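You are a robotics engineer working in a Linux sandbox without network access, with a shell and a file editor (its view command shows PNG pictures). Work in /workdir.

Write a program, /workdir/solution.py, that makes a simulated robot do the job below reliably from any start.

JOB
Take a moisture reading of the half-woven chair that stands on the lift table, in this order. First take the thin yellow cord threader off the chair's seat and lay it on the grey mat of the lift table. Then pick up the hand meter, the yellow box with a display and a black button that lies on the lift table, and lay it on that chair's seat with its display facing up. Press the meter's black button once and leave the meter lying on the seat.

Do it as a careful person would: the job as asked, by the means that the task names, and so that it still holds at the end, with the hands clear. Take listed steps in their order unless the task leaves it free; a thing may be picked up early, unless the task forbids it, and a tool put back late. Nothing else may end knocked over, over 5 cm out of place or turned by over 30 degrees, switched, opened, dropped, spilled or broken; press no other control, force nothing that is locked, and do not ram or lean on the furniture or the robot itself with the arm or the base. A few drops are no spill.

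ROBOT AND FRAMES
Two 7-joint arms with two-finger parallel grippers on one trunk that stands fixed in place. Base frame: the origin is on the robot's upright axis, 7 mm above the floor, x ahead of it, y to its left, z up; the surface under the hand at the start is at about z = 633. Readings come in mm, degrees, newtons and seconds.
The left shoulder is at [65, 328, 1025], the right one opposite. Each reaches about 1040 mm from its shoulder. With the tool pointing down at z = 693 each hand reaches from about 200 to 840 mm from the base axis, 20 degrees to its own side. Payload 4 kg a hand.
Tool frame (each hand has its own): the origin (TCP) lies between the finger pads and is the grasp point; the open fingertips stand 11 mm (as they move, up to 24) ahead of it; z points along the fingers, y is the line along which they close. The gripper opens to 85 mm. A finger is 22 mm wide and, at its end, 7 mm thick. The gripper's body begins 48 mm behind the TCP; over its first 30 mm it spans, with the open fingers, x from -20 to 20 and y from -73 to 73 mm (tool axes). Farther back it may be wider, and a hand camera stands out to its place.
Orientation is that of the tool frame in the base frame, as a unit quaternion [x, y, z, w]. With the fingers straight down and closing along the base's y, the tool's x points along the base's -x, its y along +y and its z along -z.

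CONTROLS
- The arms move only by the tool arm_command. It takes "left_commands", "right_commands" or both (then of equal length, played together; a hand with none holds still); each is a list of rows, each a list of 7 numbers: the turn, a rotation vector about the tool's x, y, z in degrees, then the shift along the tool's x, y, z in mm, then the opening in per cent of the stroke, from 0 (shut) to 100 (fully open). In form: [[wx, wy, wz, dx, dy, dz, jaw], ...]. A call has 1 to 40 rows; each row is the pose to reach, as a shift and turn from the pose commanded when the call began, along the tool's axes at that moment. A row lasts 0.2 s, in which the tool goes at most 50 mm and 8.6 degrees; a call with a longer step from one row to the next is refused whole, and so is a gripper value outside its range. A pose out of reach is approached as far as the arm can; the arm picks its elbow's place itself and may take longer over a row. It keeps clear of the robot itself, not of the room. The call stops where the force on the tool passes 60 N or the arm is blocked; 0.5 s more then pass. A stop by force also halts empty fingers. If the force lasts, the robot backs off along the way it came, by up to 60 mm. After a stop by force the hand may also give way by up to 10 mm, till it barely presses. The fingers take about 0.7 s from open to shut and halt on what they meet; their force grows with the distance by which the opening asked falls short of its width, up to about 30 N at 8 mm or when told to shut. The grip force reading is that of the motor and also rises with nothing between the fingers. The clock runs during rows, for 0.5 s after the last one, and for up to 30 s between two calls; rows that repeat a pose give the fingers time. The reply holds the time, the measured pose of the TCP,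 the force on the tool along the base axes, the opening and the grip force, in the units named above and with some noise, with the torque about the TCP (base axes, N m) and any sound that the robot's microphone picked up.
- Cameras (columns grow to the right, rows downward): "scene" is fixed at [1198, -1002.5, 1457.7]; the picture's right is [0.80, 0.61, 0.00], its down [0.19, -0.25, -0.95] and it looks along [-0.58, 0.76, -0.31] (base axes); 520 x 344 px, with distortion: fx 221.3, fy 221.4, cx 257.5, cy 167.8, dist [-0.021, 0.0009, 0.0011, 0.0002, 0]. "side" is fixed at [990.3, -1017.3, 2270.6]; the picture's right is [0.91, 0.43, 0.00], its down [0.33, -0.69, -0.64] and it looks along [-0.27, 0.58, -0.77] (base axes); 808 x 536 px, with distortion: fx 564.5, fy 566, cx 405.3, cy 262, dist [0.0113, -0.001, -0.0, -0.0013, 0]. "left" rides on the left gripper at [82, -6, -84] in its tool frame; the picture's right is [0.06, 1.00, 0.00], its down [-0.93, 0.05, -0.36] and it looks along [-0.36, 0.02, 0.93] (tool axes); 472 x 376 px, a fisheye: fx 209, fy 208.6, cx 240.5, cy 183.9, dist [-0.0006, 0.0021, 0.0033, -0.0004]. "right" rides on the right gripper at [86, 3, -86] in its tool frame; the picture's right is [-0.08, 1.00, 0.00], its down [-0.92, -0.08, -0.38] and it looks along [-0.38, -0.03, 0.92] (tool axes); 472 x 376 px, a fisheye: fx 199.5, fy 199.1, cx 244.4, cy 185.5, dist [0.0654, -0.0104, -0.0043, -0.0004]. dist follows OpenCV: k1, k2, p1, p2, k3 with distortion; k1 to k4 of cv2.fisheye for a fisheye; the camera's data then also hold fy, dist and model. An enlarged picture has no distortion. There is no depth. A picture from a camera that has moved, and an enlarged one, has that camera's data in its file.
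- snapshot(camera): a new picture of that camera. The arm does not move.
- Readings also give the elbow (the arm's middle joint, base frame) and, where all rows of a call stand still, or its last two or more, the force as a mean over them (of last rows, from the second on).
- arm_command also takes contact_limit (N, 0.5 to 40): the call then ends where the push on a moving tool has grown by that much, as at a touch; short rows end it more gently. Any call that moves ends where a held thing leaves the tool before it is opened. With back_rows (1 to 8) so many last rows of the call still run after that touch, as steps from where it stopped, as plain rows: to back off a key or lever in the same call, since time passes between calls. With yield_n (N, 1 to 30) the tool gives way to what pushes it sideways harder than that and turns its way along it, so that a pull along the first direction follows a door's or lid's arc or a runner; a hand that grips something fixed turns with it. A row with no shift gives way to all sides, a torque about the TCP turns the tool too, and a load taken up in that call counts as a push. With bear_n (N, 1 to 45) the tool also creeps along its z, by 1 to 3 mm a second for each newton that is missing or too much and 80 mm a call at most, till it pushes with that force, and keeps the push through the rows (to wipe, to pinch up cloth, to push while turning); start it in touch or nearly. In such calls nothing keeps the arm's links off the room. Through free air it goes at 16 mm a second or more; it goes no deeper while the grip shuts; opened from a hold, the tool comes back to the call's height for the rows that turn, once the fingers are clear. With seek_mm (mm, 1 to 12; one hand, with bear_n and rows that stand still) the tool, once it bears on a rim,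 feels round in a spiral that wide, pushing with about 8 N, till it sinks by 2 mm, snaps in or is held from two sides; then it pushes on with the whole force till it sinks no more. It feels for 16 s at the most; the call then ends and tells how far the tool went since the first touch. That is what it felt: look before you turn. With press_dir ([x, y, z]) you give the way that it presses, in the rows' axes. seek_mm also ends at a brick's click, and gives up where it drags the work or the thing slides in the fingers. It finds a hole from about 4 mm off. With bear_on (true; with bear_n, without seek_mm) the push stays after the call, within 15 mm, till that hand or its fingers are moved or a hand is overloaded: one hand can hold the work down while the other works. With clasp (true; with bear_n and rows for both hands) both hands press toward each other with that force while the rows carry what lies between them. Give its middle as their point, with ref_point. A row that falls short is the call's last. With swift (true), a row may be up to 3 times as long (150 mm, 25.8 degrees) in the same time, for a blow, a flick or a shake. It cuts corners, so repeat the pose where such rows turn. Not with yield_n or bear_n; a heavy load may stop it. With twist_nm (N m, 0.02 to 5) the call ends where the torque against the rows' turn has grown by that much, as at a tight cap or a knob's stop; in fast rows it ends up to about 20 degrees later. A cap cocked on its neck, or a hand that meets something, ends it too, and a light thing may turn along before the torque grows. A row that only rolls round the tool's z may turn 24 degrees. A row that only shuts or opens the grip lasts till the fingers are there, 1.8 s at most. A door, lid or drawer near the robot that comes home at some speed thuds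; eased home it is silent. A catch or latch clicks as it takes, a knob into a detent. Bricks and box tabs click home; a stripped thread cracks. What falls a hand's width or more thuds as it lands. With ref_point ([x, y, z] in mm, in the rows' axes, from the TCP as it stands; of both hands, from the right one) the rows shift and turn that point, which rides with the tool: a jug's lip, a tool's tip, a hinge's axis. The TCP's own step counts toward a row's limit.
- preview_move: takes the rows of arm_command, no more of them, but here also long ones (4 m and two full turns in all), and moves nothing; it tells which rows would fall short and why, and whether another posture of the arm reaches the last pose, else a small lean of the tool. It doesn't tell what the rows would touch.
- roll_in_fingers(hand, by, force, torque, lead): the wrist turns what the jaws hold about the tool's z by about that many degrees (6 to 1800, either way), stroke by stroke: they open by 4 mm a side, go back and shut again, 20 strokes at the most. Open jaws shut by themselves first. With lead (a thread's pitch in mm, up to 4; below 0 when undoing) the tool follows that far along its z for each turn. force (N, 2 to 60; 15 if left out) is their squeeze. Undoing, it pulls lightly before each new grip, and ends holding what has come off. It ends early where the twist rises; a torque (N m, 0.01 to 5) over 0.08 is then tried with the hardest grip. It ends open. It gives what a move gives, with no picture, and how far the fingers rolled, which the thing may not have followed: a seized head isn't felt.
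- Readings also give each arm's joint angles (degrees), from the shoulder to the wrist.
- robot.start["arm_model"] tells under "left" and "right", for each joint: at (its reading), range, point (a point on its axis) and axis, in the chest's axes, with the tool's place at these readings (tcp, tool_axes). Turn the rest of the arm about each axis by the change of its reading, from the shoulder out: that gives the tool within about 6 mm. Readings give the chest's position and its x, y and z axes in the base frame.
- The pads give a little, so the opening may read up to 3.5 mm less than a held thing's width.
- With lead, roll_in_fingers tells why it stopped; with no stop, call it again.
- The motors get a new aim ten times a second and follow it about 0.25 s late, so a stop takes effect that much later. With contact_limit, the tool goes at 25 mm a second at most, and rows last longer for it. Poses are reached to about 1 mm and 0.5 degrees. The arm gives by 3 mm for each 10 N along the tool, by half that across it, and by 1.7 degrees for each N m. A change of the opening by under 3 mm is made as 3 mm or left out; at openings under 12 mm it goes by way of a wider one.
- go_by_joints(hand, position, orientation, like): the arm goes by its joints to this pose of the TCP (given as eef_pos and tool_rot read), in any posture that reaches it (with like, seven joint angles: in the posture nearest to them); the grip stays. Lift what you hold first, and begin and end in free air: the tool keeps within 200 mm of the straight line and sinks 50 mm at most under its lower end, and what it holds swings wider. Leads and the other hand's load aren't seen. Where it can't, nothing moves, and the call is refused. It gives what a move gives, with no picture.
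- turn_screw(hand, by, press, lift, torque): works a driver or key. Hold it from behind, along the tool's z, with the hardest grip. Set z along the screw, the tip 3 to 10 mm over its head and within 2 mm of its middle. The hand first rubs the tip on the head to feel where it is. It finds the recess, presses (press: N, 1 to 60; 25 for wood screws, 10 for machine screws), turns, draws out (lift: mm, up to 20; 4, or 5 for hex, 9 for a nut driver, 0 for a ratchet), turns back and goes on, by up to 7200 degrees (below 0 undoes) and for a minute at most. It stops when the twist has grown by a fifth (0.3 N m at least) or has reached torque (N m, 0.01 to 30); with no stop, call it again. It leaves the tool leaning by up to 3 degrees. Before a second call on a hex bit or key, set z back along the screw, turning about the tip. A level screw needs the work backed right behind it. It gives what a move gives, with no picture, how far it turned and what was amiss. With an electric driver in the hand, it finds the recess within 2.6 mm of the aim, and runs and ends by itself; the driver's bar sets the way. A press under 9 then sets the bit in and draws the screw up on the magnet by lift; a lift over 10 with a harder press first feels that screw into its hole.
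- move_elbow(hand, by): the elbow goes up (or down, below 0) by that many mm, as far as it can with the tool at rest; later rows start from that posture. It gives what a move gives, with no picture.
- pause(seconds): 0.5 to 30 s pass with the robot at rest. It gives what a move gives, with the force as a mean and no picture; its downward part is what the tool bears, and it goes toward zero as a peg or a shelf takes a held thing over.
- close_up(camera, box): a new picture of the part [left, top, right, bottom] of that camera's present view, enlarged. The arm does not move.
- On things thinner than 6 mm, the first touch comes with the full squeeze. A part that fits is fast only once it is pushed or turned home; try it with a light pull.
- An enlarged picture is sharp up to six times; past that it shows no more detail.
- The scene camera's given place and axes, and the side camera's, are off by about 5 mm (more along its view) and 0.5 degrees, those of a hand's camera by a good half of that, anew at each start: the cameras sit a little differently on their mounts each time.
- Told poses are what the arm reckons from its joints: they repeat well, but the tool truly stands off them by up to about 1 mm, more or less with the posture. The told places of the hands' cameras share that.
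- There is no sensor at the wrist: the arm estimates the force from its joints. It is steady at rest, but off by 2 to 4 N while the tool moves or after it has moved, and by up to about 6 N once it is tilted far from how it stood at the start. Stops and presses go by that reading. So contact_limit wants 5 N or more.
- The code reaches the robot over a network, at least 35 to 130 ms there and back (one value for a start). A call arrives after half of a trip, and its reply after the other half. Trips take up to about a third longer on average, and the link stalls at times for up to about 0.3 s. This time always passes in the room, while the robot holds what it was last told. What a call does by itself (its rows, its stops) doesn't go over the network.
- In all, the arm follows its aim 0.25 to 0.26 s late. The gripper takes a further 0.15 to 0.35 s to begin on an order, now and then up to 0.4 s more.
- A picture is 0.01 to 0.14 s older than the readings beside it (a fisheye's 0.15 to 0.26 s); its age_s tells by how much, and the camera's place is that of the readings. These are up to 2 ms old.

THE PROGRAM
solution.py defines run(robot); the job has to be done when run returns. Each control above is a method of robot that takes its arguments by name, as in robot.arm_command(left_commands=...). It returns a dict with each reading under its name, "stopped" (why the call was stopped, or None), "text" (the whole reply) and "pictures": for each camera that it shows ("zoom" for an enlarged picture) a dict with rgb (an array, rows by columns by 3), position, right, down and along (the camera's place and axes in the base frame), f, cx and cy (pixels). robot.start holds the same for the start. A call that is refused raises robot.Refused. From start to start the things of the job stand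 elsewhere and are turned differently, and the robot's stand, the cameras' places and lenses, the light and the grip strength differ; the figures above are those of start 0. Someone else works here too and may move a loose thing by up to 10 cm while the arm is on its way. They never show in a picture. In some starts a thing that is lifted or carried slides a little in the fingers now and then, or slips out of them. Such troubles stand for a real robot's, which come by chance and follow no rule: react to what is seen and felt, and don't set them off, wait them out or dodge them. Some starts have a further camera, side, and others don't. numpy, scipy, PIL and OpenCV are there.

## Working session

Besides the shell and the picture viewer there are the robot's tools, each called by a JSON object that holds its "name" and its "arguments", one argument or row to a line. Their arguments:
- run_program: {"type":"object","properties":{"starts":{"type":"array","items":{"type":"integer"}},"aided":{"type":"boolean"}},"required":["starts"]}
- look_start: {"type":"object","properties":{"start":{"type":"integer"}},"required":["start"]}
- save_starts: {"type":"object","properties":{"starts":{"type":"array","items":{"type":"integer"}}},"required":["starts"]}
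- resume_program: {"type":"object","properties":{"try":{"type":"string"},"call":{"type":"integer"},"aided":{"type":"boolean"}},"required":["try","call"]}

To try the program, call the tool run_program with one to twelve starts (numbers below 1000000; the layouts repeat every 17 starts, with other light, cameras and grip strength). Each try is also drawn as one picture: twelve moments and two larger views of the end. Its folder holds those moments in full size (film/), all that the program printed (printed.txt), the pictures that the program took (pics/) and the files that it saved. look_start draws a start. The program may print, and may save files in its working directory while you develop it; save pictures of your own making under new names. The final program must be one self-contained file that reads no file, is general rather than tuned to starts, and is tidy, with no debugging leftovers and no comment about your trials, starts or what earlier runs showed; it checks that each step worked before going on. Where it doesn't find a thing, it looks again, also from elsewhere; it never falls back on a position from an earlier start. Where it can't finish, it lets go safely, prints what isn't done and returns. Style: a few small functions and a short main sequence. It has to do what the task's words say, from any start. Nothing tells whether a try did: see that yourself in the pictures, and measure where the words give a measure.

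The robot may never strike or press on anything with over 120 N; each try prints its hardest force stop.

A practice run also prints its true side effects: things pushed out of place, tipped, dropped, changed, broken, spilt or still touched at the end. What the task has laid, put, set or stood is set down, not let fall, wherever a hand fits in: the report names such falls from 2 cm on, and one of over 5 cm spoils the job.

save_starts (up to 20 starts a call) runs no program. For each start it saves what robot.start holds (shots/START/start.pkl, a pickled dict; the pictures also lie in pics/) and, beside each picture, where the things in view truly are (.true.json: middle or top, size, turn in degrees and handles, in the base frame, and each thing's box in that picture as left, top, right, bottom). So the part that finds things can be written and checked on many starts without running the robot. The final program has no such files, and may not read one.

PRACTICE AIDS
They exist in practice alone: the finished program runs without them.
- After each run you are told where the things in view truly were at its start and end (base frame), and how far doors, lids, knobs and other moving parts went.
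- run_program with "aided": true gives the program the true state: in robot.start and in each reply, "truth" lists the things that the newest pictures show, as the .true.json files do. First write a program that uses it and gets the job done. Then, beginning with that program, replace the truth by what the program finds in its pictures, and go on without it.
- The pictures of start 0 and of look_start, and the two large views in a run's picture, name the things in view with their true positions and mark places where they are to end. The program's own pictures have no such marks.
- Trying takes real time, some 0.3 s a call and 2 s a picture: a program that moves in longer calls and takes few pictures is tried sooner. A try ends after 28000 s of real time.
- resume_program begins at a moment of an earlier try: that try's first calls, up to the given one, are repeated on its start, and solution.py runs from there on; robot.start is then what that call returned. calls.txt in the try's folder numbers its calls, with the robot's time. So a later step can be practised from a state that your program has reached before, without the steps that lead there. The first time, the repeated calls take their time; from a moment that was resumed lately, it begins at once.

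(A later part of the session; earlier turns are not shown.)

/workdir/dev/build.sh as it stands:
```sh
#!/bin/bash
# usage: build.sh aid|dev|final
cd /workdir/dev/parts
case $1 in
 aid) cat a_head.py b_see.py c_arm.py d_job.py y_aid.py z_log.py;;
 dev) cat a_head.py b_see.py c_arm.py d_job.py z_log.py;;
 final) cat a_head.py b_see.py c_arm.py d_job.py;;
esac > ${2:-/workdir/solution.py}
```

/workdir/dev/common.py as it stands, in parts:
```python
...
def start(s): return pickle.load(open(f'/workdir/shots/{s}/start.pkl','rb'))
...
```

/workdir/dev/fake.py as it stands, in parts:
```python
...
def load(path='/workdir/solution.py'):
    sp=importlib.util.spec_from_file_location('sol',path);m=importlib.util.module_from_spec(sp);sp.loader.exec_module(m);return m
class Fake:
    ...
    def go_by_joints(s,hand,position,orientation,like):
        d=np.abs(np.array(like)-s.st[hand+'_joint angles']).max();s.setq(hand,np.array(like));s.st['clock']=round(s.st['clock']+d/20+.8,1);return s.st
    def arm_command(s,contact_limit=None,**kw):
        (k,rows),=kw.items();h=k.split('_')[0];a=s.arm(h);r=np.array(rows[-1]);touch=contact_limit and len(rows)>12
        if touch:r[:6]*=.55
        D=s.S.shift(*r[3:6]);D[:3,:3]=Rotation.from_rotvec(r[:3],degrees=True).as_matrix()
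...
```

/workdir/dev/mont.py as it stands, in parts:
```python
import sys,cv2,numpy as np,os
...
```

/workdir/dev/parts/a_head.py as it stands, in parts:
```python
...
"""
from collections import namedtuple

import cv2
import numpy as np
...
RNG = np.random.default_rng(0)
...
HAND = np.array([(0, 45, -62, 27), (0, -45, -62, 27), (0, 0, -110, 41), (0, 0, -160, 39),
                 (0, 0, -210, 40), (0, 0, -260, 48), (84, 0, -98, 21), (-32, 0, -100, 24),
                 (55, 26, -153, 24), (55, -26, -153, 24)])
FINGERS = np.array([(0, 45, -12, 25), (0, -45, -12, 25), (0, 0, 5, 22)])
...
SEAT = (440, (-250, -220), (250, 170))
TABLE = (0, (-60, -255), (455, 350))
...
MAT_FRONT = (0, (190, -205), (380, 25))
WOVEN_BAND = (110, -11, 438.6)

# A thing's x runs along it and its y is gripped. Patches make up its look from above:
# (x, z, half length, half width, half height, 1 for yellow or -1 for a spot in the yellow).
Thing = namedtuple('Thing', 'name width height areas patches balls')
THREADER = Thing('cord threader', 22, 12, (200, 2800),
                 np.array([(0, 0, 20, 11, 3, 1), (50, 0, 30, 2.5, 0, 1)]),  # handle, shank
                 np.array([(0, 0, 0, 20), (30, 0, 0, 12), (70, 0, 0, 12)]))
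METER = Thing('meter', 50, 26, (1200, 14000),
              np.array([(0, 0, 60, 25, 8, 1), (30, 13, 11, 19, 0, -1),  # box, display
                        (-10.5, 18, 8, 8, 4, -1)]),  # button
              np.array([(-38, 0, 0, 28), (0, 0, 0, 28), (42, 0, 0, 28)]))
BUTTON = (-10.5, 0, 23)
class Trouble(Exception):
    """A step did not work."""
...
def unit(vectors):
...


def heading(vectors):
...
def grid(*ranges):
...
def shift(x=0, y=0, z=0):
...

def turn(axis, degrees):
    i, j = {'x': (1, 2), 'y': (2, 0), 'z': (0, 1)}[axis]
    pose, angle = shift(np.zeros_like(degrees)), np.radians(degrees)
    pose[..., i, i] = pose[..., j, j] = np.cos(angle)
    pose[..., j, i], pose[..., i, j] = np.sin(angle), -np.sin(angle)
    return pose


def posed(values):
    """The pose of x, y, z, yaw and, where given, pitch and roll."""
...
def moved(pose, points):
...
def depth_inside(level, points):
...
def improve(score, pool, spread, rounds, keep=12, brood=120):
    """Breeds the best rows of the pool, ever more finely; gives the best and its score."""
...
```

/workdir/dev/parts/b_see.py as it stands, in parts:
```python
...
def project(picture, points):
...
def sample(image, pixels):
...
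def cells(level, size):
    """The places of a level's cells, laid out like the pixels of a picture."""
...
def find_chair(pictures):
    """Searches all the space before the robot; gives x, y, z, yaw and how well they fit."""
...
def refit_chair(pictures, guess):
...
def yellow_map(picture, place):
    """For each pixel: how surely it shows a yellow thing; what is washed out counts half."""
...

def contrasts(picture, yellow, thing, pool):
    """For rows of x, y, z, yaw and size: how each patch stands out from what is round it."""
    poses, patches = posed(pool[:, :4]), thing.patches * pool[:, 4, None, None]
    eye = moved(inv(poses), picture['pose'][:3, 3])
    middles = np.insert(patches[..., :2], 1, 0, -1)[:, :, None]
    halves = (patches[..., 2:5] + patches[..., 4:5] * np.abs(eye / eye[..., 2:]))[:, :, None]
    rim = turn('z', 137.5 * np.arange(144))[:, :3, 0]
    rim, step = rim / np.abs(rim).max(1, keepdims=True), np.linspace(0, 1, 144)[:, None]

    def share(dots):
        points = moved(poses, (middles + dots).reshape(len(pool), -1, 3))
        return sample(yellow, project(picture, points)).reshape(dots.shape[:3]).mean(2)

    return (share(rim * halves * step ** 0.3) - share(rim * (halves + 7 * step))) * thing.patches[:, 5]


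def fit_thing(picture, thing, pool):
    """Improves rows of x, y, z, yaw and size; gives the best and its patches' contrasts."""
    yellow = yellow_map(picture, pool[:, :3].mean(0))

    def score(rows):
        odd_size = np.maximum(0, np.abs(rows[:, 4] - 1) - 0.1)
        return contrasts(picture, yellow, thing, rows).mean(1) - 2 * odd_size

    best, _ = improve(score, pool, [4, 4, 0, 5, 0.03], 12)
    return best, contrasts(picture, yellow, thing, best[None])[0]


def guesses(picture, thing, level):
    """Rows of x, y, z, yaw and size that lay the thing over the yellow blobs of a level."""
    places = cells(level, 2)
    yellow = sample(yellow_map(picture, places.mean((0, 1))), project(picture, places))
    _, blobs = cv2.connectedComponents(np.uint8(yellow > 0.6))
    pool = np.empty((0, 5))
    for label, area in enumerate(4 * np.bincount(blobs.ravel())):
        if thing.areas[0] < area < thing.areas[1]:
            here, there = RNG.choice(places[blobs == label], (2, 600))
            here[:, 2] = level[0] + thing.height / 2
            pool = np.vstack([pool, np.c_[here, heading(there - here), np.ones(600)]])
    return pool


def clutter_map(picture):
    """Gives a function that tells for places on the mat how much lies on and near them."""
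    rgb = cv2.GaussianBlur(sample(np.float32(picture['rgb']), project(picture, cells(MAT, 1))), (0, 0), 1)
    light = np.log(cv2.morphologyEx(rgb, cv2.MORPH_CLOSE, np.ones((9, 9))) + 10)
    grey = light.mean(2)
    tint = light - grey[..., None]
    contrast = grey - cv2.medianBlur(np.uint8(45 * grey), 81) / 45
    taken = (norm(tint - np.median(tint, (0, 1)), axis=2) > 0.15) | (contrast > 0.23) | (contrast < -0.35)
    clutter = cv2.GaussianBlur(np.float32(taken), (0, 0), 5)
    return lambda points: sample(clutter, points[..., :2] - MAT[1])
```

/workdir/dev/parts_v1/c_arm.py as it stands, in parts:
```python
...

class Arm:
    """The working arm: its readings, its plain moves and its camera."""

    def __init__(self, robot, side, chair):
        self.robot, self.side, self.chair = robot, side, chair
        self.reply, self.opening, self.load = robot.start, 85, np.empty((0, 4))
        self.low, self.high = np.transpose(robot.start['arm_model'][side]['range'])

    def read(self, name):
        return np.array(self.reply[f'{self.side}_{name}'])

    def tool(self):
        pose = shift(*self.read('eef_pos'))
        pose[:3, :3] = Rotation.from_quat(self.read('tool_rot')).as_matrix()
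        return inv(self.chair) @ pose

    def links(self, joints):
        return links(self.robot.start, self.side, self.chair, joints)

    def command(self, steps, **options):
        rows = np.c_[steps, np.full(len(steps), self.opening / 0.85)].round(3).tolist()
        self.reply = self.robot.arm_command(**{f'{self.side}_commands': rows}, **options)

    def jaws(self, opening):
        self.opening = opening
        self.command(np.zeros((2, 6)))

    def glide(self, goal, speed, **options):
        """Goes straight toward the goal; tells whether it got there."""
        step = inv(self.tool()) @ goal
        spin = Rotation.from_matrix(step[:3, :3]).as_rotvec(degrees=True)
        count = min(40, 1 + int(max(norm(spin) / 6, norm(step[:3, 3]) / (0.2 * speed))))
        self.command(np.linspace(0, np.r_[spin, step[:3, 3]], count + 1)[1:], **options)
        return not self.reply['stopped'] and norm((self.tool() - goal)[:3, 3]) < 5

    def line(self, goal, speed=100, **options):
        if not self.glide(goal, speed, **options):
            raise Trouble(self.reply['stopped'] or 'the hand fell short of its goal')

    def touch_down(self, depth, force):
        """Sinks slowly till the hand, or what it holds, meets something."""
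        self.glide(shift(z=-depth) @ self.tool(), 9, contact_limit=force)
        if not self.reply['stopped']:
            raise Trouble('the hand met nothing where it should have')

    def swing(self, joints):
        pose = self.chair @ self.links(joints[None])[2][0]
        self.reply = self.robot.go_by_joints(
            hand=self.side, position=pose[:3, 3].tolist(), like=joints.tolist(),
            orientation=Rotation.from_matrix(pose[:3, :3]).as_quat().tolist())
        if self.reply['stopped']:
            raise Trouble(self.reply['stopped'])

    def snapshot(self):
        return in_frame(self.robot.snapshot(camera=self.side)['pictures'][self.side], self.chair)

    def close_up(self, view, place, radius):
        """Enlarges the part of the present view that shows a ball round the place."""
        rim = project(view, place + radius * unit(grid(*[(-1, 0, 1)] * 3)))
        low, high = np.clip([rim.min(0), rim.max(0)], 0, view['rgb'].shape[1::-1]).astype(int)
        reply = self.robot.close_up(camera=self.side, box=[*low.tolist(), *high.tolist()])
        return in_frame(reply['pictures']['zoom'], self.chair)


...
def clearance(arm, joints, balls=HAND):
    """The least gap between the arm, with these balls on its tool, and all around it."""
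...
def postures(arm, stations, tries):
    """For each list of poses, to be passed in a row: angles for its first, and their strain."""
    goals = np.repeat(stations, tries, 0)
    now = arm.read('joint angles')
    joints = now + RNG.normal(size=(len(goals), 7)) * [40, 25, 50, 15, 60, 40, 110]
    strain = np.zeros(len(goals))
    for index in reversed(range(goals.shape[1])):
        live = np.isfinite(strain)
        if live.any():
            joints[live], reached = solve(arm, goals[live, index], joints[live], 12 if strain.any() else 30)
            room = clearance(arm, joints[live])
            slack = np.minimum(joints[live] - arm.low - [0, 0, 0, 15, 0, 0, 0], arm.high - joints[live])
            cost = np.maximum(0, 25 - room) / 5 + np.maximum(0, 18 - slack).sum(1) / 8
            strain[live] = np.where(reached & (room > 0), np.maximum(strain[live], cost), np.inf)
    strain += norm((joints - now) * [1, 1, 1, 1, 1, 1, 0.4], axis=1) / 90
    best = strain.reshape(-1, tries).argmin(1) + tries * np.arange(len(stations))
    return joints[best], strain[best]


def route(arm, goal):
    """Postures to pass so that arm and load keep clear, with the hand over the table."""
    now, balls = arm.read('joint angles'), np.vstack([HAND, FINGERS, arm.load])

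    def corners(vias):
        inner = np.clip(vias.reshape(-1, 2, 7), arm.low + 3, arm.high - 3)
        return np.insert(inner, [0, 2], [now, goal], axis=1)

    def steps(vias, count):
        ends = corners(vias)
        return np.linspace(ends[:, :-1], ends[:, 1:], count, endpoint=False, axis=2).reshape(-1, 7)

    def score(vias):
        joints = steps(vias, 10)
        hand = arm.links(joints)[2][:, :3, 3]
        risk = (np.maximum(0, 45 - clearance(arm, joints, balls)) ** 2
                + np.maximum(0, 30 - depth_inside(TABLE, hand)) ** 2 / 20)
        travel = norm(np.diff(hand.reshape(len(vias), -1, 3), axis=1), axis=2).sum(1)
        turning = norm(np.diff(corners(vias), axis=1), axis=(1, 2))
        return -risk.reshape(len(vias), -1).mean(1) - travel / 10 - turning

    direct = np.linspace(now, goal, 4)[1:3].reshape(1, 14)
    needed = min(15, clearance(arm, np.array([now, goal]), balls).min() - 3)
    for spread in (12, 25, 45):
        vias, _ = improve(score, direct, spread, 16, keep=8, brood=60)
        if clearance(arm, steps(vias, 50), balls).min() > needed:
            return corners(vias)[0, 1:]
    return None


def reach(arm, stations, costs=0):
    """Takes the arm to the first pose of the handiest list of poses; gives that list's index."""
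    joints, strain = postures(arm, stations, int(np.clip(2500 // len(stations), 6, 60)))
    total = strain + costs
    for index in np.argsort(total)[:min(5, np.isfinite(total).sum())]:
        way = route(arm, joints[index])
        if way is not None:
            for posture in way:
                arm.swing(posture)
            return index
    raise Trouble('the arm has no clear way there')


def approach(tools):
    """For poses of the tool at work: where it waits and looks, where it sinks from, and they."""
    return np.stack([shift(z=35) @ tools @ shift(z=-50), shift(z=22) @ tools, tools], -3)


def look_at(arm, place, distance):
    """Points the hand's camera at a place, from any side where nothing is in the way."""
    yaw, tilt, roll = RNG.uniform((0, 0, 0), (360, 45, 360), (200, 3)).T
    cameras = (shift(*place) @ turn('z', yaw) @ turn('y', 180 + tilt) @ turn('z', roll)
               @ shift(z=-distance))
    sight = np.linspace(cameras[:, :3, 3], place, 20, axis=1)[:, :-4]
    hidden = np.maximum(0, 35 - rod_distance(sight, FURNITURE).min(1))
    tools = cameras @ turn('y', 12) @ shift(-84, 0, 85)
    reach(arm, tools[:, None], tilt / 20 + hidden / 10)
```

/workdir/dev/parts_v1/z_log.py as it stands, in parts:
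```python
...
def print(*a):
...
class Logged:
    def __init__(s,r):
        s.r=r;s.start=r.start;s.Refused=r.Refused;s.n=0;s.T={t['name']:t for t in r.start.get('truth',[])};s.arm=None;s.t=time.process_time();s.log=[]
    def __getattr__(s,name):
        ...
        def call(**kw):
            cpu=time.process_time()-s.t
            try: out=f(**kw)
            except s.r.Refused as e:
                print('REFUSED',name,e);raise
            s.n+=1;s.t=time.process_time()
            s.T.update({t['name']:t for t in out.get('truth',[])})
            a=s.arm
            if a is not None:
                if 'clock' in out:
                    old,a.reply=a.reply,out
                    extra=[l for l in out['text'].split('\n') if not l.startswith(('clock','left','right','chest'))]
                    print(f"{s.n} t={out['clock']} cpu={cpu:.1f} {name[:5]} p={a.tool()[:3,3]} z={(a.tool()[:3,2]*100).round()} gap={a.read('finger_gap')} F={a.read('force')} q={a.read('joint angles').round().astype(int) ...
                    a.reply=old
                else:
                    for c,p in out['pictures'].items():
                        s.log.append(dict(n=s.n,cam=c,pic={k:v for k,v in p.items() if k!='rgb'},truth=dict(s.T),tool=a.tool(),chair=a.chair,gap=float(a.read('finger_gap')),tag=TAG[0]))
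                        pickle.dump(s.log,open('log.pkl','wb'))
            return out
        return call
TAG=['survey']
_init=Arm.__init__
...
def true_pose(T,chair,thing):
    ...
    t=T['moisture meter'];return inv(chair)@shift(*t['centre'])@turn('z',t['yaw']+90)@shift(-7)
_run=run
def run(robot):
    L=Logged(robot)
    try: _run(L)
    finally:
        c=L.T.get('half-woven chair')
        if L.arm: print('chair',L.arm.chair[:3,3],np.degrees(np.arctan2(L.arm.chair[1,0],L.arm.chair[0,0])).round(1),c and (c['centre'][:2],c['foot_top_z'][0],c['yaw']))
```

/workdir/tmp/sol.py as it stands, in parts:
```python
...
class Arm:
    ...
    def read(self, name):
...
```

```bash
cd /workdir/dev; python3 - <<'E'
p='parts/a_head.py';s=open(p).read()
s=s.replace("(x, z, half length, half width, half height, 1 for yellow or -1 for a spot in the yellow).","(x, z, half length, half width, half height, weight), negative for a spot in the yellow.")
s=s.replace("(0, 0, 60, 25, 8, 1)","(0, 0, 59, 24.5, 8, 3)")
open(p,'w').write(s)
p='parts/b_see.py';s=open(p).read()
a=s.index('def contrasts');b=s.index('def clutter_map')
s=s[:a]+'''def contrasts(picture, yellow, thing, pool):
    """For rows of x, y, z, yaw and size: how much yellower each patch is than its border."""
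    poses, patches = posed(pool[:, :4]), thing.patches[:, None] * pool[:, 4, None, None, None]
    eye = moved(inv(poses), picture['pose'][:3, 3])[:, None]
    outline = patches[..., 2:4] + patches[..., 4:5] * np.abs(eye[..., :2] / eye[..., 2:])
    depth = np.linspace(0, 1, 160)[:, None]
    sides, quarters = np.abs(depth * 98.27 % 1 - [0, 1]), np.tile(grid((-1, 1), (-1, 1)), (40, 1))

    def share(halves):
        x, y = np.moveaxis(np.minimum(halves, halves.sum(-1, keepdims=True) * sides) * quarters, -1, 0)
        dots = np.stack(np.broadcast_arrays(patches[..., 0] + x, y, patches[..., 1]), -1)
        pixels = project(picture, moved(poses, dots.reshape(len(pool), -1, 3)))
        return sample(yellow, pixels).reshape(x.shape).mean(2)

    return share(outline * depth ** 0.3) - share(outline + 7 * depth)


def fit_thing(picture, thing, pool):
    """Improves rows of x, y, z, yaw and size; gives the best and how plain its patches are."""
    yellow, weights = yellow_map(picture, pool[:, :3].mean(0)), thing.patches[:, 5]

    def score(rows):
        odd_size = np.maximum(0, np.abs(rows[:, 4] - 1) - 0.1)
        return contrasts(picture, yellow, thing, rows) @ unit(weights) - 3 * odd_size

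    best, _ = improve(score, pool, [4, 4, 0, 5, 0.03], 12)
    return best, contrasts(picture, yellow, thing, best[None])[0] * np.sign(weights)


def guesses(picture, thing, level):
    """Rows of x, y, z, yaw and size that lay the thing over the yellow blobs of a level."""
    places = cells(level, 2)
    yellow = sample(yellow_map(picture, places.mean((0, 1))), project(picture, places))
    _, blobs = cv2.connectedComponents(np.uint8(yellow > 0.6))
    pool = np.empty((0, 5))
    for label, area in enumerate(4 * np.bincount(blobs.ravel())):
        if thing.areas[0] < area < thing.areas[1]:
            here, there = RNG.choice(places[blobs == label], (2, 1000))
            middles = here.mean(0) + (here - here.mean(0)) * RNG.random((1000, 1))
            middles[:, 2] = level[0] + thing.height / 2
            pool = np.vstack([pool, np.c_[middles, heading(there - here), np.ones(1000)]])
    return pool


'''+s[b:]
open(p,'w').write(s)
E
./build.sh aid /workdir/tmp/sol.py;  python3 t9.py '00[78]*' 2>&1 | awk '$1<=5 || $1>=23 || NR%3==0'
```

```text
3 s0 c [1 4 0] [36 56] | [-2 5 -1] [68 80] 0.98 | [41 3] [0]
3 s1 c [2 4 0] [48 49] | [ 4 5 -1] [67 79] 1.01 | [58 -3] [0]
3 s14 c [ 0 -4 -2] [63 61] | [ 2 -3 -2] [62 79] 0.94 | [55 17] [0]
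3 s2 c [0 1 0] [47 60] | [ 2 3 -2] [57 80] 1.06 | [53 -1] [0]
3 s3 c [0 2 0] [44 65] | [-1 3 -1] [58 77] 1.03 | [39 0] [0]
3 s4 c [ 0 -2 0] [46 66] | [ 2 0 -1] [58 80] 1.03 | [33 41] [0]
3 s5 c [ 6 -3 0] [23 70] | [ 2 -1 -1] [64 78] 0.91 | [24 0] [0]
3 s6 c [ 4 -2 0] [34 61] | [ 0 -1 -1] [57 80] 1.01 | [0] [0]
3 s7 c [-2 -1 -1] [44 64] | [-1 0 -2] [62 81] 1.07 | [39 28] [0]
5 s0 c [-1 0 0] [48 65] | [1 0 0] [70 72] 0.91 | [26 48] [0]
5 s1 c [ 5 1 -1] [42 57] | [ 6 1 -1] [73 72] 0.90 | [0] [0]
5 s14 c [-2 -1 -1] [63 68] | [ 0 0 -1] [61 78] 0.90 | [39 31] [0]
5 s2 c [ 2 -1 0] [48 68] | [ 5 -1 -1] [59 75] 1.01 | [33 41] [0]
5 s3 c [ 0 1 -1] [54 70] | [ 1 3 -1] [57 78] 1.05 | [36 38] [0]
5 s4 c [ 0 -1 1] [48 70] | [1 0 0] [55 76] 0.97 | [36 40] [0]
5 s5 c [-4 0 0] [42 66] | [-1 2 0] [62 72] 0.90 | [32 48] [0]
5 s6 c [-3 -1 0] [41 62] | [-2 0 0] [51 76] 0.97 | [24 38] [0]
5 s7 c [ 0 1 -1] [51 67] | [-3 1 -1] [77 70] 1.02 | [27 18] [0]
11 s2 c [ 2 -1 0] [83 72] | [ 2 -1 0] [85 75] 1.05 | [0] [32 22 7]
11 s5 c [-3 -3 0] [82 72] | [-3 -2 0] [85 73] 0.90 | [0] [0]
13 s0 m [-2 -1 0] [71 68 49] | [-1 0 0] [71 72 76] 1.00 | [0] [77 67]
13 s3 m [1 0 0] [75 57 56] | [0 0 0] [77 69 74] 0.98 | [0] [47 73]
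13 s6 m [ 1 -2 -1] [74 58 73] | [ 2 -1 0] [76 68 80] 0.98 | [0] [79 68]
15 s1 m [ 3 1 -1] [72 68 72] | [ 5 2 -1] [78 52 80] 1.02 | [0] [79 64]
15 s4 m [ 2 -1 0] [75 54 68] | [2 0 0] [80 52 75] 1.01 | [0] [78 68]
15 s7 m [1 1 0] [77 70 62] | [1 1 0] [81 71 72] 0.99 | [0] [77 71]
21 s1 m [ 4 2 -1] [75 53 71] | [ 5 2 -1] [80 46 76] 1.02 | [69 -7 0] [0]
21 s5 m [0 3 0] [78 70 67] | [0 2 0] [81 75 68] 0.96 | [32 22 5] [0]
23 s0 m [-1 -1 1] [63 32 63] | [1 0 1] [65 35 74] 1.00 | [0] [10 31]
23 s1 m [3 0 0] [66 37 69] | [4 1 0] [66 39 75] 0.99 | [0] [21 40]
23 s2 m [-3 1 0] [66 71 66] | [-3 1 0] [72 62 77] 1.00 | [52 4 4] [0]
23 s3 m [ -23 -1 -179] [ 56 -23 68] | [ -22 -1 -179] [ 59 -19 76] 0.99 | [0] [0]
23 s5 m [2 3 0] [62 57 74] | [1 2 0] [65 63 78] 0.97 | [0] [0]
23 s6 m [ 0 -2 -1] [65 31 75] | [ 1 -1 0] [67 30 79] 0.98 | [0] [0]
25 s0 m [-1 -2 1] [64 31 65] | [ 0 -1 1] [65 33 76] 1.00 | [0] [0]
25 s1 m [-18 2 179] [ 62 -28 71] | [-16 1 179] [ 63 -26 79] 1.01 | [0] [20 42]
25 s2 m [-2 1 0] [66 65 67] | [-3 1 0] [72 62 78] 1.00 | [ 51 -13 0] [0]
25 s3 m [ -24 -2 -179] [ 57 -24 69] | [ -23 -1 -179] [ 60 -19 77] 0.99 | [0] [0]
25 s5 m [ 2 2 -1] [60 66 70] | [2 1 0] [66 55 81] 0.97 | [0] [0]
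25 s6 m [-1 -3 -1] [65 33 74] | [ 0 -2 0] [67 30 79] 0.99 | [0] [0]
```

```bash
cd /workdir/dev; python3 - <<'E'
p='parts/c_arm.py';s=open(p).read()
a=s.index('class Arm');b=s.index('    def snapshot')
s=s[:a]+'''class Arm:
    """The working arm: its readings, its plain moves and its camera."""

    def __init__(self, robot, side, chair):
        self.robot, self.side, self.chair = robot, side, chair
        self.reply, self.opening = robot.start, 85
        self.grip, self.load = None, np.empty((0, 4))
        self.low, self.high = np.transpose(robot.start['arm_model'][side]['range'])
        self.low[[3, 5]] = 0  # elbow and wrist stay bent one way

    def read(self, name):
        return np.array(self.reply[f'{self.side}_{name}'])

    def tool(self):
        pose = shift(*self.read('eef_pos'))
        pose[:3, :3] = Rotation.from_quat(self.read('tool_rot')).as_matrix()
        return inv(self.chair) @ pose

    def links(self, joints):
        return links(self.robot.start, self.side, self.chair, joints)

    def holds(self):
        return self.opening == 0 and self.read('finger_gap') > 2

    def command(self, steps, **options):
        rows = np.c_[steps, np.full(len(steps), self.opening / 0.85)].round(3).tolist()
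        self.reply = self.robot.arm_command(**{f'{self.side}_commands': rows}, **options)

    def jaws(self, opening):
        if opening != self.opening:
            self.opening = min(opening, 85)
            self.command(np.zeros((2, 6)))

    def glide(self, goal, speed=100, **options):
        """Goes straight toward the goal; gives how far from it the tool has ended."""
        step = inv(self.tool()) @ goal
        spin = Rotation.from_matrix(step[:3, :3]).as_rotvec(degrees=True)
        count = min(40, 1 + int(max(norm(spin) / 6, norm(step[:3, 3]) / (0.2 * speed))))
        self.command(np.linspace(0, np.r_[spin, step[:3, 3]], count + 1)[1:], **options)
        return norm((self.tool() - goal)[:3, 3])

    def line(self, goal):
        if self.glide(goal, 70) > 8 or self.reply['stopped']:
            raise Trouble(self.reply['stopped'] or 'the hand fell short of its goal')

    def sink(self, goal):
        """Goes slowly toward the goal; tells whether it met something on the way."""
        self.glide(goal, 10, contact_limit=6)
        return bool(self.reply['stopped'])

    def swing(self, joints):
        now = self.read('joint angles')
        pieces = 1 + int((np.abs(joints - now) / [45, 45, 45, 45, 60, 45, 100]).max())
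        for posture in np.linspace(now, joints, pieces + 1)[1:]:
            pose = self.chair @ self.links(posture[None])[2][0]
            self.reply = self.robot.go_by_joints(
                hand=self.side, position=pose[:3, 3].tolist(), like=posture.tolist(),
                orientation=Rotation.from_matrix(pose[:3, :3]).as_quat().tolist())
            if self.reply['stopped']:
                raise Trouble(self.reply['stopped'])

'''+s[b:]
a=s.index('    direct = np.linspace(now, goal, 4)');b=s.index('def look_at')
s=s[:a]+'''    direct = np.linspace(now, goal, 4)[1:3].reshape(1, 14)
    at_ends = clearance(arm, np.array([now, goal]), balls).min() - 3
    if (clearance(arm, steps(direct, 50), balls).min() > min(45, at_ends)
            and np.abs(goal - now)[:6].max() < 35):
        return [goal]
    for spread in (12, 25, 45):
        vias, _ = improve(score, direct, spread, 16, keep=8, brood=60)
        if clearance(arm, steps(vias, 50), balls).min() > min(15, at_ends):
            return corners(vias)[0, 1:]
    return None


def reach(arm, stations, costs=0):
    """Takes the arm to the first pose of the handiest list of poses; gives that list's index."""
    joints, strain = postures(arm, stations, int(np.clip(3000 // len(stations), 6, 60)))
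    total = strain + costs
    for index in np.argsort(total)[:min(5, np.isfinite(total).sum())]:
        way = route(arm, joints[index])
        if way is not None:
            for posture in way:
                arm.swing(posture)
            return index
    raise Trouble('the arm has no clear way there')


def approach(tools):
    """For poses of the tool at work: where it waits, where it sinks from, and they."""
    return np.stack([shift(z=40) @ tools @ shift(z=-45), HOVER @ tools, tools], -3)


@contextmanager
def visit(arm, tools, costs):
    """Brings the hand near the handiest pose, gives its index, and afterwards draws back."""
    index = reach(arm, approach(tools), costs)
    wait, hover, _ = approach(tools[index])
    try:
        yield index
    finally:
        arm.glide(shift(z=max(0, (hover - arm.tool())[2, 3])) @ arm.tool(), 50)
        arm.glide(wait)


'''+s[b:]
s=s.replace("    now, balls = arm.read('joint angles'), np.vstack([HAND, FINGERS, arm.load])","    now = arm.read('joint angles')\n    balls = np.vstack([HAND, FINGERS] + [arm.load] * bool(arm.holds()))")
open(p,'w').write(s)
p='parts/a_head.py';s=open(p).read()
s=s.replace("from collections import namedtuple\n","from collections import namedtuple\nfrom contextlib import contextmanager\n")
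s=s.replace('''def turn(axis''','''HOVER = shift(z=28)


def turn(axis''')
s=s.replace('''WOVEN_BAND = (110, -11, 438.6)
''','''WOVEN_BAND = (110, -11, 438.6)
# A lookout is (place to look at, distance).
LOOKOUTS = np.array([(20, 20, 440, 300), (300, 0, 0, 540), (-100, 0, 440, 300),
                     (330, 170, 0, 320), (300, -130, 0, 320), (130, -20, 0, 330)])
''')
open(p,'w').write(s)
E
cat > parts/d_job.py <<'E'


# ---------------------------------------------------------------- looking

def inspect(arm, thing, guess, view):
    """Fits the thing in an enlarged picture; gives its pose and whether it plainly is there."""
    picture = arm.close_up(view, moved(guess, thing.balls[1, :3])[0], 85)
    row = np.r_[guess[:3, 3], heading(guess[:3, 0]), 1]
    row, plain = fit_thing(picture, thing, RNG.normal(row, [5, 5, 0, 7, 0.03], (400, 5)))
    return posed(row[:4]), plain[0] > 0.4 and plain[-1] > 0.45


def confirm(arm, thing, guess):
    pose, there = inspect(arm, thing, guess, arm.snapshot())
    if not there or norm(moved(pose - guess, thing.balls[:, :3]), axis=1).max() > 18:
        raise Trouble(f'the {thing.name} is no longer where it was')
    return pose


def views(arm):
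    """The hand camera's present view, then those from the lookouts, the nearest level first."""
    yield arm.snapshot()
    for lookout in sorted(LOOKOUTS, key=lambda lookout: abs(lookout[2] - arm.tool()[2, 3])):
        with suppress(Trouble):
            yield look_at(arm, lookout)


def search(arm, thing):
    arm.jaws(thing.width + 28)
    for view in views(arm):
        for level in (SEAT, TABLE):
            pool = guesses(view, thing, level)
            if len(pool):
                pose, there = inspect(arm, thing, posed(fit_thing(view, thing, pool)[0][:4]), view)
                if there:
                    return pose
    raise Trouble(f'the {thing.name} is not to be seen')


def survey_mat(arm):
    return clutter_map(arm.close_up(look_at(arm, LOOKOUTS[1]), (280, 0, 0), 240))


# ---------------------------------------------------------------- handling

def grip_poses(yaw, pitch, tips):
    """Tool poses in a thing's frame, with the fingertips' lowest edge at the height given."""
    angle = np.radians(pitch)
    lowest = 11 * np.abs(np.sin(angle)) + 5 * np.cos(angle)
    return shift(z=tips + lowest) @ turn('z', yaw) @ turn('y', 180 + pitch) @ shift(z=-18)


def prods(place):
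    """Tool poses that put the edge of the shut fingertips on a place, and their costs."""
    yaw, pitch = grid(range(0, 360, 15), (10, 20, 30)).T
    return shift(*place) @ turn('z', yaw) @ turn('y', 180 + pitch) @ shift(11, 0, -24), pitch / 20


def pick(arm, thing, pose, grips, costs):
    """Takes the thing with the handiest grip, looking at it again up to the last moment."""
    if pose[2, 3] < SEAT[0] / 2:
        fingertips = grid((-8, 0, 8), np.multiply((-1, 1), arm.opening / 2 + 6), [18])
        costs = costs + 10 * survey_mat(arm)(moved(pose @ grips, fingertips)).mean(1)
    with visit(arm, pose @ grips, costs) as index:
        pose = confirm(arm, thing, pose)
        arm.line(HOVER @ pose @ grips[index])
        pose = confirm(arm, thing, pose)
        if arm.sink(pose @ grips[index]):
            if (arm.tool() - pose @ grips[index])[2, 3] > 10:
                raise Trouble(f'the fingers met something beside the {thing.name}')
            arm.line(shift(z=2) @ arm.tool())
        arm.jaws(0)
        arm.grip = inv(pose) @ arm.tool()
    if not arm.holds():
        raise Trouble(f'the {thing.name} is not in the fingers')
    twist = 90 - heading(arm.grip[:3, 1]) % 180
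    held, _ = inspect(arm, thing, arm.tool() @ inv(arm.grip) @ turn('z', -0.7 * twist), arm.snapshot())
    arm.grip = inv(held) @ arm.tool()
    arm.load = np.c_[moved(inv(arm.grip), thing.balls[:, :3]), thing.balls[:, 3]]


def lay(arm, places, costs):
    """Sets what the hand holds down on the handiest place; gives that place."""
    level = turn('x', -np.degrees(np.arctan(arm.grip[2, 1] / arm.grip[1, 1])))
    tools = places @ level @ arm.grip
    with visit(arm, tools, costs) as index:
        arm.line(HOVER @ tools[index])
        if not arm.sink(shift(z=-15) @ tools[index]):
            raise Trouble('the hand felt no support under its load')
        arm.jaws(arm.read('finger_gap') + 16)
    return places[index]


# ---------------------------------------------------------------- the job

def take_bearings(robot):
    """Finds the chair and picks the arm nearer to the work."""
    chair = posed(find_chair(robot.start['pictures'].values())[0])
    return Arm(robot, 'left' if moved(chair, (200, 50, 0))[0, 1] > 0 else 'right', chair)


def measure_chair(arm):
    """Places the chair more exactly: by closer looks, and its height by a touch."""
    pictures = [arm.robot.start['pictures'][arm.side], look_at(arm, LOOKOUTS[1]), look_at(arm, LOOKOUTS[0])]
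    arm.chair = posed(refit_chair(pictures, np.r_[arm.chair[:3, 3], heading(arm.chair[:3, 0])]))
    arm.jaws(0)
    tools, costs = prods(WOVEN_BAND)
    with visit(arm, tools, costs) as index:
        arm.line(HOVER @ tools[index])
        if not arm.sink(shift(z=-20) @ tools[index]):
            raise Trouble('the seat is not where it was seen')
        arm.chair = arm.chair @ shift(z=(arm.tool() - tools[index])[2, 3])


def take_threader(arm):
    pose = search(arm, THREADER)
    end, pitch, askew, lean = grid((0, 180), range(-10, 51, 10), range(-30, 31, 15), (0, 10, 18)).T
    facing = turn('z', heading(pose[:3, 0]))
    grips = inv(facing) @ turn('x', lean) @ facing @ grip_poses(end + askew, pitch, -7)
    slope = 11 if pose[2, 3] > SEAT[0] else 0
    pick(arm, THREADER, pose, grips, (askew / 20) ** 2 + ((lean - slope) / 7) ** 2 + (pitch / 25) ** 2)


def free_places(arm):
    """For each heading, the places on the mat that leave the threader most room."""
    clutter = survey_mat(arm)
    places = shift(*cells(MAT_FRONT, 5).reshape(-1, 3).T)[:, None] @ turn('z', np.arange(0, 360, 10))
    outline = np.vstack([grid((-20, 0, 20), (-11, 11), [0]), grid((-5, 10), (-22, 22), [0]),
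                         grid(range(0, 86, 4), [0], [0])])
    costs = 3 * np.array([clutter(moved(row, outline)).sum(1) for row in places])
    costs += np.maximum(0, 15 - depth_inside(MAT_FRONT, moved(places, THREADER.balls[:2, :3])).min(-1)) / 3
    best = np.argsort(costs, 0)[:30:3], np.arange(36)
    return places[best].reshape(-1, 4, 4), costs[best].ravel()


def move_threader(arm):
    if not arm.holds():
        take_threader(arm)
    place = lay(arm, *free_places(arm))
    pose, there = inspect(arm, THREADER, place, arm.snapshot())
    if not there:
        pose = search(arm, THREADER)
    if pose[2, 3] > SEAT[0] or depth_inside(MAT_FRONT, pose[:3, 3]) < 0:
        raise Trouble('the cord threader has not come to lie on the mat')


def seat_places():
    yaw = grid((0, 180), range(-20, 21, 10)).sum(1)
    return shift(*WOVEN_BAND) @ shift(z=METER.height / 2) @ turn('z', yaw), 3 * np.abs(np.sin(np.radians(yaw)))


def take_meter(arm):
    pose = search(arm, METER)
    end, pitch, along = grid((0, 180), range(-30, 41, 10), (-25, 0, 25)).T
    grips = shift(along) @ grip_poses(end, pitch, -8)
    places, costs = seat_places()
    strain = postures(arm, approach((places @ grips[:, None]).reshape(-1, 4, 4)), 8)[1]
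    costs = (strain.reshape(len(grips), -1) + costs).min(1)
    pick(arm, METER, pose, grips, costs + (pitch / 35) ** 2 + np.abs(along) / 10)


def move_meter(arm):
    if not arm.holds():
        take_meter(arm)
    place = lay(arm, *seat_places())
    if norm((search(arm, METER) - place)[:3, 3]) > 30:
        raise Trouble('the meter has not come to lie on the woven part of the seat')


def press_button(arm):
    pose = search(arm, METER)
    arm.jaws(0)
    with visit(arm, *prods(moved(pose, BUTTON)[0])) as index:
        for height in (28, 5):
            pose = confirm(arm, METER, pose)
            arm.line(shift(z=height) @ prods(moved(pose, BUTTON)[0])[0][index])
        arm.command(np.zeros((8, 6)), bear_n=10, press_dir=(-arm.tool()[2, :3]).tolist())
    search(arm, METER)


def persist(step, arm):
    for attempts_left in reversed(range(5)):
        try:
            return step(arm)
        except (Trouble, arm.robot.Refused) as trouble:
            print('TROUBLE', step.__name__, trouble)
            if not attempts_left:
                raise


def run(robot):
    arm = take_bearings(robot)
    for step in (measure_chair, move_threader, move_meter, press_button):
        persist(step, arm)
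E
python3 - <<'E'
p='/workdir/dev/parts/c_arm.py';s=open(p).read()
s=s.replace('''def look_at(arm, place, distance):
    """Points the hand's camera at a place, from any side where nothing is in the way."""
''','''def look_at(arm, lookout):
    """Takes a picture of a place, from any side where nothing is in the way."""
    *place, distance = lookout
''').replace('''tilt / 20 + hidden / 10)
''','''tilt / 20 + hidden / 10)
    return arm.snapshot()
''')
open(p,'w').write(s)
p='/workdir/dev/parts/a_head.py';s=open(p).read()
s=s.replace("import contextmanager","import contextmanager, suppress");open(p,'w').write(s)
p='/workdir/dev/parts/z_log.py';s=open(p).read()
s=s.replace("""' | '.join(extra)[:200])
""","""' | '.join(extra)[:200])
                    for th in (THREADER,METER):
                        try: P=true_pose(s.T,np.eye(4),th)
                        except KeyError: continue
                        H=inv(a.chair@a.tool())@P;o=s.old.get(th.name)
                        if o is None or (norm(P[:3,3]-o[0][:3,3])>3 and norm(H[:3,3]-o[1][:3,3])>3):
                            if o is not None: print('   true',th.name,(inv(a.chair)@P)[:3,3],'in hand',H[:3,3])
                        s.old[th.name]=(P,H)
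""").replace("s.log=[]","s.log=[];s.old={}")
s=s.replace("_run=run\n","""_fit=fit_thing
def fit_thing(picture,thing,pool):
    row,plain=_fit(picture,thing,pool);L=LOG[0];err=''
    if L is None: return row,plain
    try: T=true_pose(L.T,L.arm.chair,thing);err=np.r_[row[:3]-T[:3,3],(row[3]-heading(T[:3,0])+180)%360-180]
    except KeyError: pass
    print('   fit',thing.name,'zoom' if 'dist' not in picture else 'view',row[:4],'%.2f'%row[4],(plain*100).round().astype(int),'err',err)
    if L.log: L.log[-1].update(fit=row,tag=thing.name,plain=plain);pickle.dump(L.log,open('log.pkl','wb'))
    return row,plain
LOG=[None]
_run=run
""").replace("    L=Logged(robot)\n","    L=LOG[0]=Logged(robot)\n")
open(p,'w').write(s)
E
./build.sh dev; python3 -c "import fake;fake.load()"
```

```text
(no output)
```

{"name": "run_program", "arguments": {
  "starts": [7,14],
  "aided": true
}}

```text
start 7: the program crashed; ended at 169 s after 144 calls; force stops 0; side effects: none; picture: runs/009_start7/film.png
truly, at the start (base frame, mm): cord threader middle [775.0, -288.0, 1080.0], turned -125.0 degrees; lift table mat top [575.0, -185.0, 632.0], turned -139.0 degrees; moisture meter middle [460.0, -559.0, 645.0], turned 52.0 degrees; half-woven chair middle [642.0, -244.0, 1027.0], turned -137.0 degrees; moisture meter read button middle [474.0, -569.0, 663.0], slid to -0.0 (shut 0.0, open 4.0); dark tie cord middle [332.0, -399.0, 786.0]
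truly, at the end (base frame, mm): cord threader middle [436.0, -390.0, 639.0], turned -61.0 degrees; lift table mat top [575.0, -185.0, 632.0], turned -139.0 degrees; moisture meter middle [560.0, -304.0, 1084.0], turned -48.0 degrees; half-woven chair middle [642.0, -244.0, 1027.0], turned -137.0 degrees; moisture meter read button middle [547.0, -315.0, 1102.0], slid to -0.0 (shut 0.0, open 4.0)
truly, parts that move: moisture meter read button slides from 0 (shut) to 4 (open) mm: -0 at the start, -0 to -0 on the way, -0 at the end; blue pliers handle turns from 0 (shut) to 110 (open) degrees: 62 at the start, 62 to 62 on the way, 62 at the end; air stapler trigger slides from 0 (shut) to 6 (open) mm: -0 at the start, -0 to -0 on the way, -0 at the end; lift table platform slides from -200 (shut) to 120 (open) mm: -0 at the start, -0 to -0 on the way, -0 at the end; lift table outer arms turns from -30 (shut) to 25 (open) degrees: -0 at the start, -0 to -0 on the way, -0 at the end; lift table inner arms turns from -60 (shut) to 50 (open) degrees: -0 at the start, -0 to -0 on the way, -0 at the end; lift table pump pedal turns from 0 (shut) to 30 (open) degrees: -0 at the start, -0 to -0 on the way, -0 at the end
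Traceback (most recent call last):
  File "solution.py", line 783, in run
    try: _run(L)
         ~~~~^^^
  File "solution.py", line 719, in run
    persist(step, arm)
    ~~~~~~~^^^^^^^^^^^
  File "solution.py", line 709, in persist
    return step(arm)
  File "solution.py", line 700, in press_button
    pose = confirm(arm, METER, pose)
  File "solution.py", line 541, in confirm
    raise Trouble(f'the {thing.name} is no longer where it was')
<run_path>.Trouble: the meter is no longer where it was

start 14: the program crashed; ended at 176 s after 141 calls; force stops 0; side effects: none; picture: runs/009_start14/film.png
truly, at the start (base frame, mm): cord threader middle [903.0, 301.0, 1097.0], turned -167.0 degrees; lift table mat top [822.0, 510.0, 648.0], turned 179.0 degrees; moisture meter middle [502.0, 300.0, 661.0], turned 149.0 degrees; half-woven chair middle [833.0, 422.0, 1043.0], turned -178.0 degrees; moisture meter read button middle [510.0, 315.0, 679.0], slid to -0.0 (shut 0.0, open 4.0); dark tie cord middle [498.0, 513.0, 802.0]
truly, at the end (base frame, mm): cord threader middle [576.0, 442.0, 656.0], turned -102.0 degrees; lift table mat top [822.0, 510.0, 648.0], turned 179.0 degrees; moisture meter middle [718.0, 428.0, 1100.0], turned 92.0 degrees; half-woven chair middle [833.0, 422.0, 1043.0], turned -178.0 degrees; moisture meter read button middle [735.0, 428.0, 1118.0], slid to -0.0 (shut 0.0, open 4.0)
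truly, parts that move: moisture meter read button slides from 0 (shut) to 4 (open) mm: -0 at the start, -0 to -0 on the way, -0 at the end; blue pliers handle turns from 0 (shut) to 110 (open) degrees: 62 at the start, 62 to 62 on the way, 62 at the end; air stapler trigger slides from 0 (shut) to 6 (open) mm: -0 at the start, -0 to -0 on the way, -0 at the end; lift table platform slides from -200 (shut) to 120 (open) mm: -0 at the start, -0 to -0 on the way, -0 at the end; lift table outer arms turns from -30 (shut) to 25 (open) degrees: -0 at the start, -0 to -0 on the way, -0 at the end; lift table inner arms turns from -60 (shut) to 50 (open) degrees: -0 at the start, -0 to -0 on the way, -0 at the end; lift table pump pedal turns from 0 (shut) to 30 (open) degrees: -0 at the start, -0 to -0 on the way, -0 at the end
Traceback (most recent call last):
  File "solution.py", line 783, in run
    try: _run(L)
         ~~~~^^^
  File "solution.py", line 719, in run
    persist(step, arm)
    ~~~~~~~^^^^^^^^^^^
  File "solution.py", line 709, in persist
    return step(arm)
  File "solution.py", line 700, in press_button
    pose = confirm(arm, METER, pose)
  File "solution.py", line 541, in confirm
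    raise Trouble(f'the {thing.name} is no longer where it was')
<run_path>.Trouble: the meter is no longer where it was
```

```bash
cd /workdir/dev; cat > brief.sh <<'E'
#!/bin/bash
for d in "$@"; do echo "== $d"; grep -v " view " $d/log.txt | grep "fit \|true \|TROUBLE\|stopped\|heard\|^chair\|REFUSED\|Not done" | sed 's/q=\[[^]]*\]//;s/cpu=[0-9.]* //;s/stopped in row \([0-9]*\) ([a-z]* hand): the force on the tool changed.*/touch/;s/  */ /g;s/cord threader/thr/;s/ zoom//' | cut -c1-${W:-170}; done
E
chmod +x brief.sh; ./brief.sh ../runs/009_start7 | head -34;  ./brief.sh ../runs/009_start14 | head -26; cd ../runs; python3 ../dev/mont.py ../tmp/m.png 6 240 $(ls 009_start7/pics/*zoom.png | sed -n '3,4p;6p;10,11p;14,15p;18,19p') $(ls 009_start14/pics/*zoom.png | sed -n '3,4p;15p')
```

```text
== ../runs/009_start7
12 t=27.2 arm_c p=[104.6 -7.6 468. ] z=[-14. 9. -99.] gap=0.0 F=[ 1.6 0.8 -1.6] touch
 fit thr [ 6.2 137.6 446. -168.6] 0.95 [-2 84] err [104.9 20.9 -2.1 179. ]
 fit thr [364.1 69.3 6. 9.2] 0.90 [ 70 -10] err [ 462.8 -47.4 -442.1 -3.2]
 fit thr [-99.8 118.2 446. 10.9] 1.07 [69 80] err [-1.1 1.5 -2.1 -1.5]
 fit thr [-102.1 117.1 446. 11.4] 1.02 [76 72] err [-3.4 0.4 -2.1 -1. ]
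 fit thr [-103.1 116.4 446. 11.4] 0.97 [73 68] err [-4.4 -0.3 -2.1 -1. ]
30 t=45.9 arm_c p=[-91.7 107.1 469.1] z=[-61. 43. -66.] gap=50.4 F=[1.5 0.1 1.2] touch
 fit thr [-75.1 99.7 505.2 -14. ] 0.91 [65 47] err [-6.2 0.9 -1.9 -0.4]
 true thr [ 46.8 -74.3 527.1] in hand [-4.6 8.9 14.2]
 true thr [218.5 24.9 545.1] in hand [-3.9 10.4 9.5]
 true thr [355. 8.9 432.1] in hand [-2.6 -1.6 7.7]
 true thr [367.3 10.7 336.1] in hand [-4.8 -3.1 14.8]
 true thr [363.7 8.2 232.1] in hand [-10.4 -0.7 22.9]
46 t=70.5 arm_c p=[246.9 -53.3 34.1] z=[-19. -68. -71.] gap=24.8 F=[-1.9 -0.5 -1.8] touch
 fit thr [244.3 -67.4 6. 75.7] 1.03 [86 75] err [-0. -4.7 -1.1 -0.7]
 fit meter [237.9 -64. 13. -23.7] 0.94 [16 18 24] err [-109.8 -180.9 -0.1 56.9]
 fit meter [347.3 114.7 13. -80.5] 0.98 [81 78 76] err [-0.4 -2.2 -0.1 0.1]
 fit meter [348.8 116.4 13. -80.6] 0.99 [81 74 70] err [ 1.2 -0.6 -0.1 -0. ]
 fit meter [348.8 116.5 13. -80.6] 0.99 [79 73 64] err [ 1.2 -0.5 -0.1 -0. ]
 fit meter [346.9 122.3 97.3 -80. ] 0.99 [74 68 70] err [ 0.9 -0.2 0.2 0.6]
79 t=113.4 arm_c p=[112.7 -10.1 468.4] z=[-17. 0. -98.] gap=50.0 F=[-0.6 0.1 -0.1] touch
 fit meter [108.7 -12.1 453. 179.5] 0.99 [80 75 69] err [-0.9 -2.1 0.9 0.2]
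 fit meter [108.7 -12. 453. 179.3] 0.99 [79 75 70] err [-0.9 -1.9 0.9 -0.1]
 fit meter [107.3 -11.3 453. 179.7] 0.96 [71 75 81] err [-2.3 -1.2 0.9 0.3]
 fit meter [108.7 -11.4 453. 178.5] 0.97 [58 75 40] err [-0.9 -1.3 0.9 -0.9]
TROUBLE press_button the meter is no longer where it was
 fit meter [107.5 -11.3 453. 179.8] 0.96 [79 74 78] err [-2.1 -1.2 0.9 0.4]
 fit meter [107.1 -11. 453. 179.7] 0.97 [71 73 79] err [-2.5 -0.9 0.9 0.3]
 fit meter [107.8 -11.2 453. 178.5] 0.98 [58 75 41] err [-1.8 -1.2 0.9 -0.9]
TROUBLE press_button the meter is no longer where it was
 fit meter [107.8 -11.4 453. 179.6] 0.96 [78 75 78] err [-1.9 -1.4 0.9 0.2]
 fit meter [107.7 -11.4 453. 179.7] 0.96 [70 76 78] err [-1.9 -1.4 0.9 0.3]
 fit meter [108.4 -11.7 453. 178.5] 0.98 [58 74 41] err [-1.2 -1.6 0.9 -0.9]
== ../runs/009_start14
11 t=25.6 arm_c p=[112.5 -12.3 474.3] z=[-43. 25. -87.] gap=0.0 F=[-1.3 3.3 0.8] touch
 fit thr [-88.1 113.4 446. 10.1] 0.96 [67 80] err [ 2.4 -3.4 -3.3 -1.4]
 fit thr [-91.3 116.8 446. 10.2] 0.90 [68 76] err [-0.9 0. -3.3 -1.2]
 fit thr [-94.2 116.2 446. 10.7] 0.90 [69 69] err [-3.8 -0.6 -3.3 -0.8]
25 t=40.6 arm_c p=[-80.4 106.9 466.5] z=[-73. 44. -53.] gap=49.9 F=[-2.1 3.3 -0.4] touch
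 fit thr [-55.9 93.3 501. -8. ] 0.90 [80 26] err [-4.3 -1. -2.3 -0.5]
 true thr [122.3 -95.9 544.3] in hand [-7.8 -0. 18.6]
 true thr [267.8 -74.3 529.3] in hand [-4.1 -1.2 12.7]
 true thr [330.1 -47. 435.3] in hand [-1.8 -2.3 5.5]
 true thr [359.6 -45.1 348.3] in hand [ -8.1 -12.7 9.1]
 true thr [356. -6.2 215.3] in hand [-7.3 -5.2 16.9]
 true thr [268.6 -22.7 74.3] in hand [-12.2 -1. 22.8]
41 t=71.2 arm_c p=[256.7 -45.5 32.7] z=[-30. -74. -60.] gap=22.9 F=[0.7 2.8 0.5] touch
 fit thr [255.4 -59. 6. 76.3] 0.90 [86 74] err [ 1.2 -3.9 -2.3 -0.2]
 fit meter [336.8 106. 13. 57.4] 0.97 [79 79 72] err [ 1.9 -1. -0.3 -0.1]
 fit meter [336.3 105. 13. 57.4] 0.98 [80 51 73] err [ 1.3 -2. -0.3 -0.1]
 fit meter [335.5 104.5 13. 56.3] 0.95 [72 57 75] err [ 0.6 -2.5 -0.3 -1.2]
 fit meter [345.9 117.7 95.2 57.5] 0.94 [69 47 68] err [ 0.6 -3. -0.1 -1. ]
76 t=120.6 arm_c p=[116.6 -9.6 469.3] z=[-34. -0. -94.] gap=50.5 F=[-0.8 1.5 -0.1] touch
 fit meter [111.6 -11.9 453. 0.2] 0.97 [79 48 76] err [-0.8 -2.5 0.7 -0.3]
 fit meter [111.4 -11.8 453. 0.1] 0.97 [79 49 76] err [-0.9 -2.4 0.7 -0.3]
 fit meter [109.2 -10.9 453. 1.3] 0.96 [58 29 60] err [-3.2 -1.6 0.7 0.8]
 fit meter [100.1 -11.1 453. 0.8] 0.94 [42 7 38] err [-12.2 -1.7 0.7 0.3]
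TROUBLE press_button the meter is no longer where it was
 fit meter [109.8 -11.4 453. 0.3] 0.98 [80 53 74] err [-2.6 -2.1 0.7 -0.2]
```

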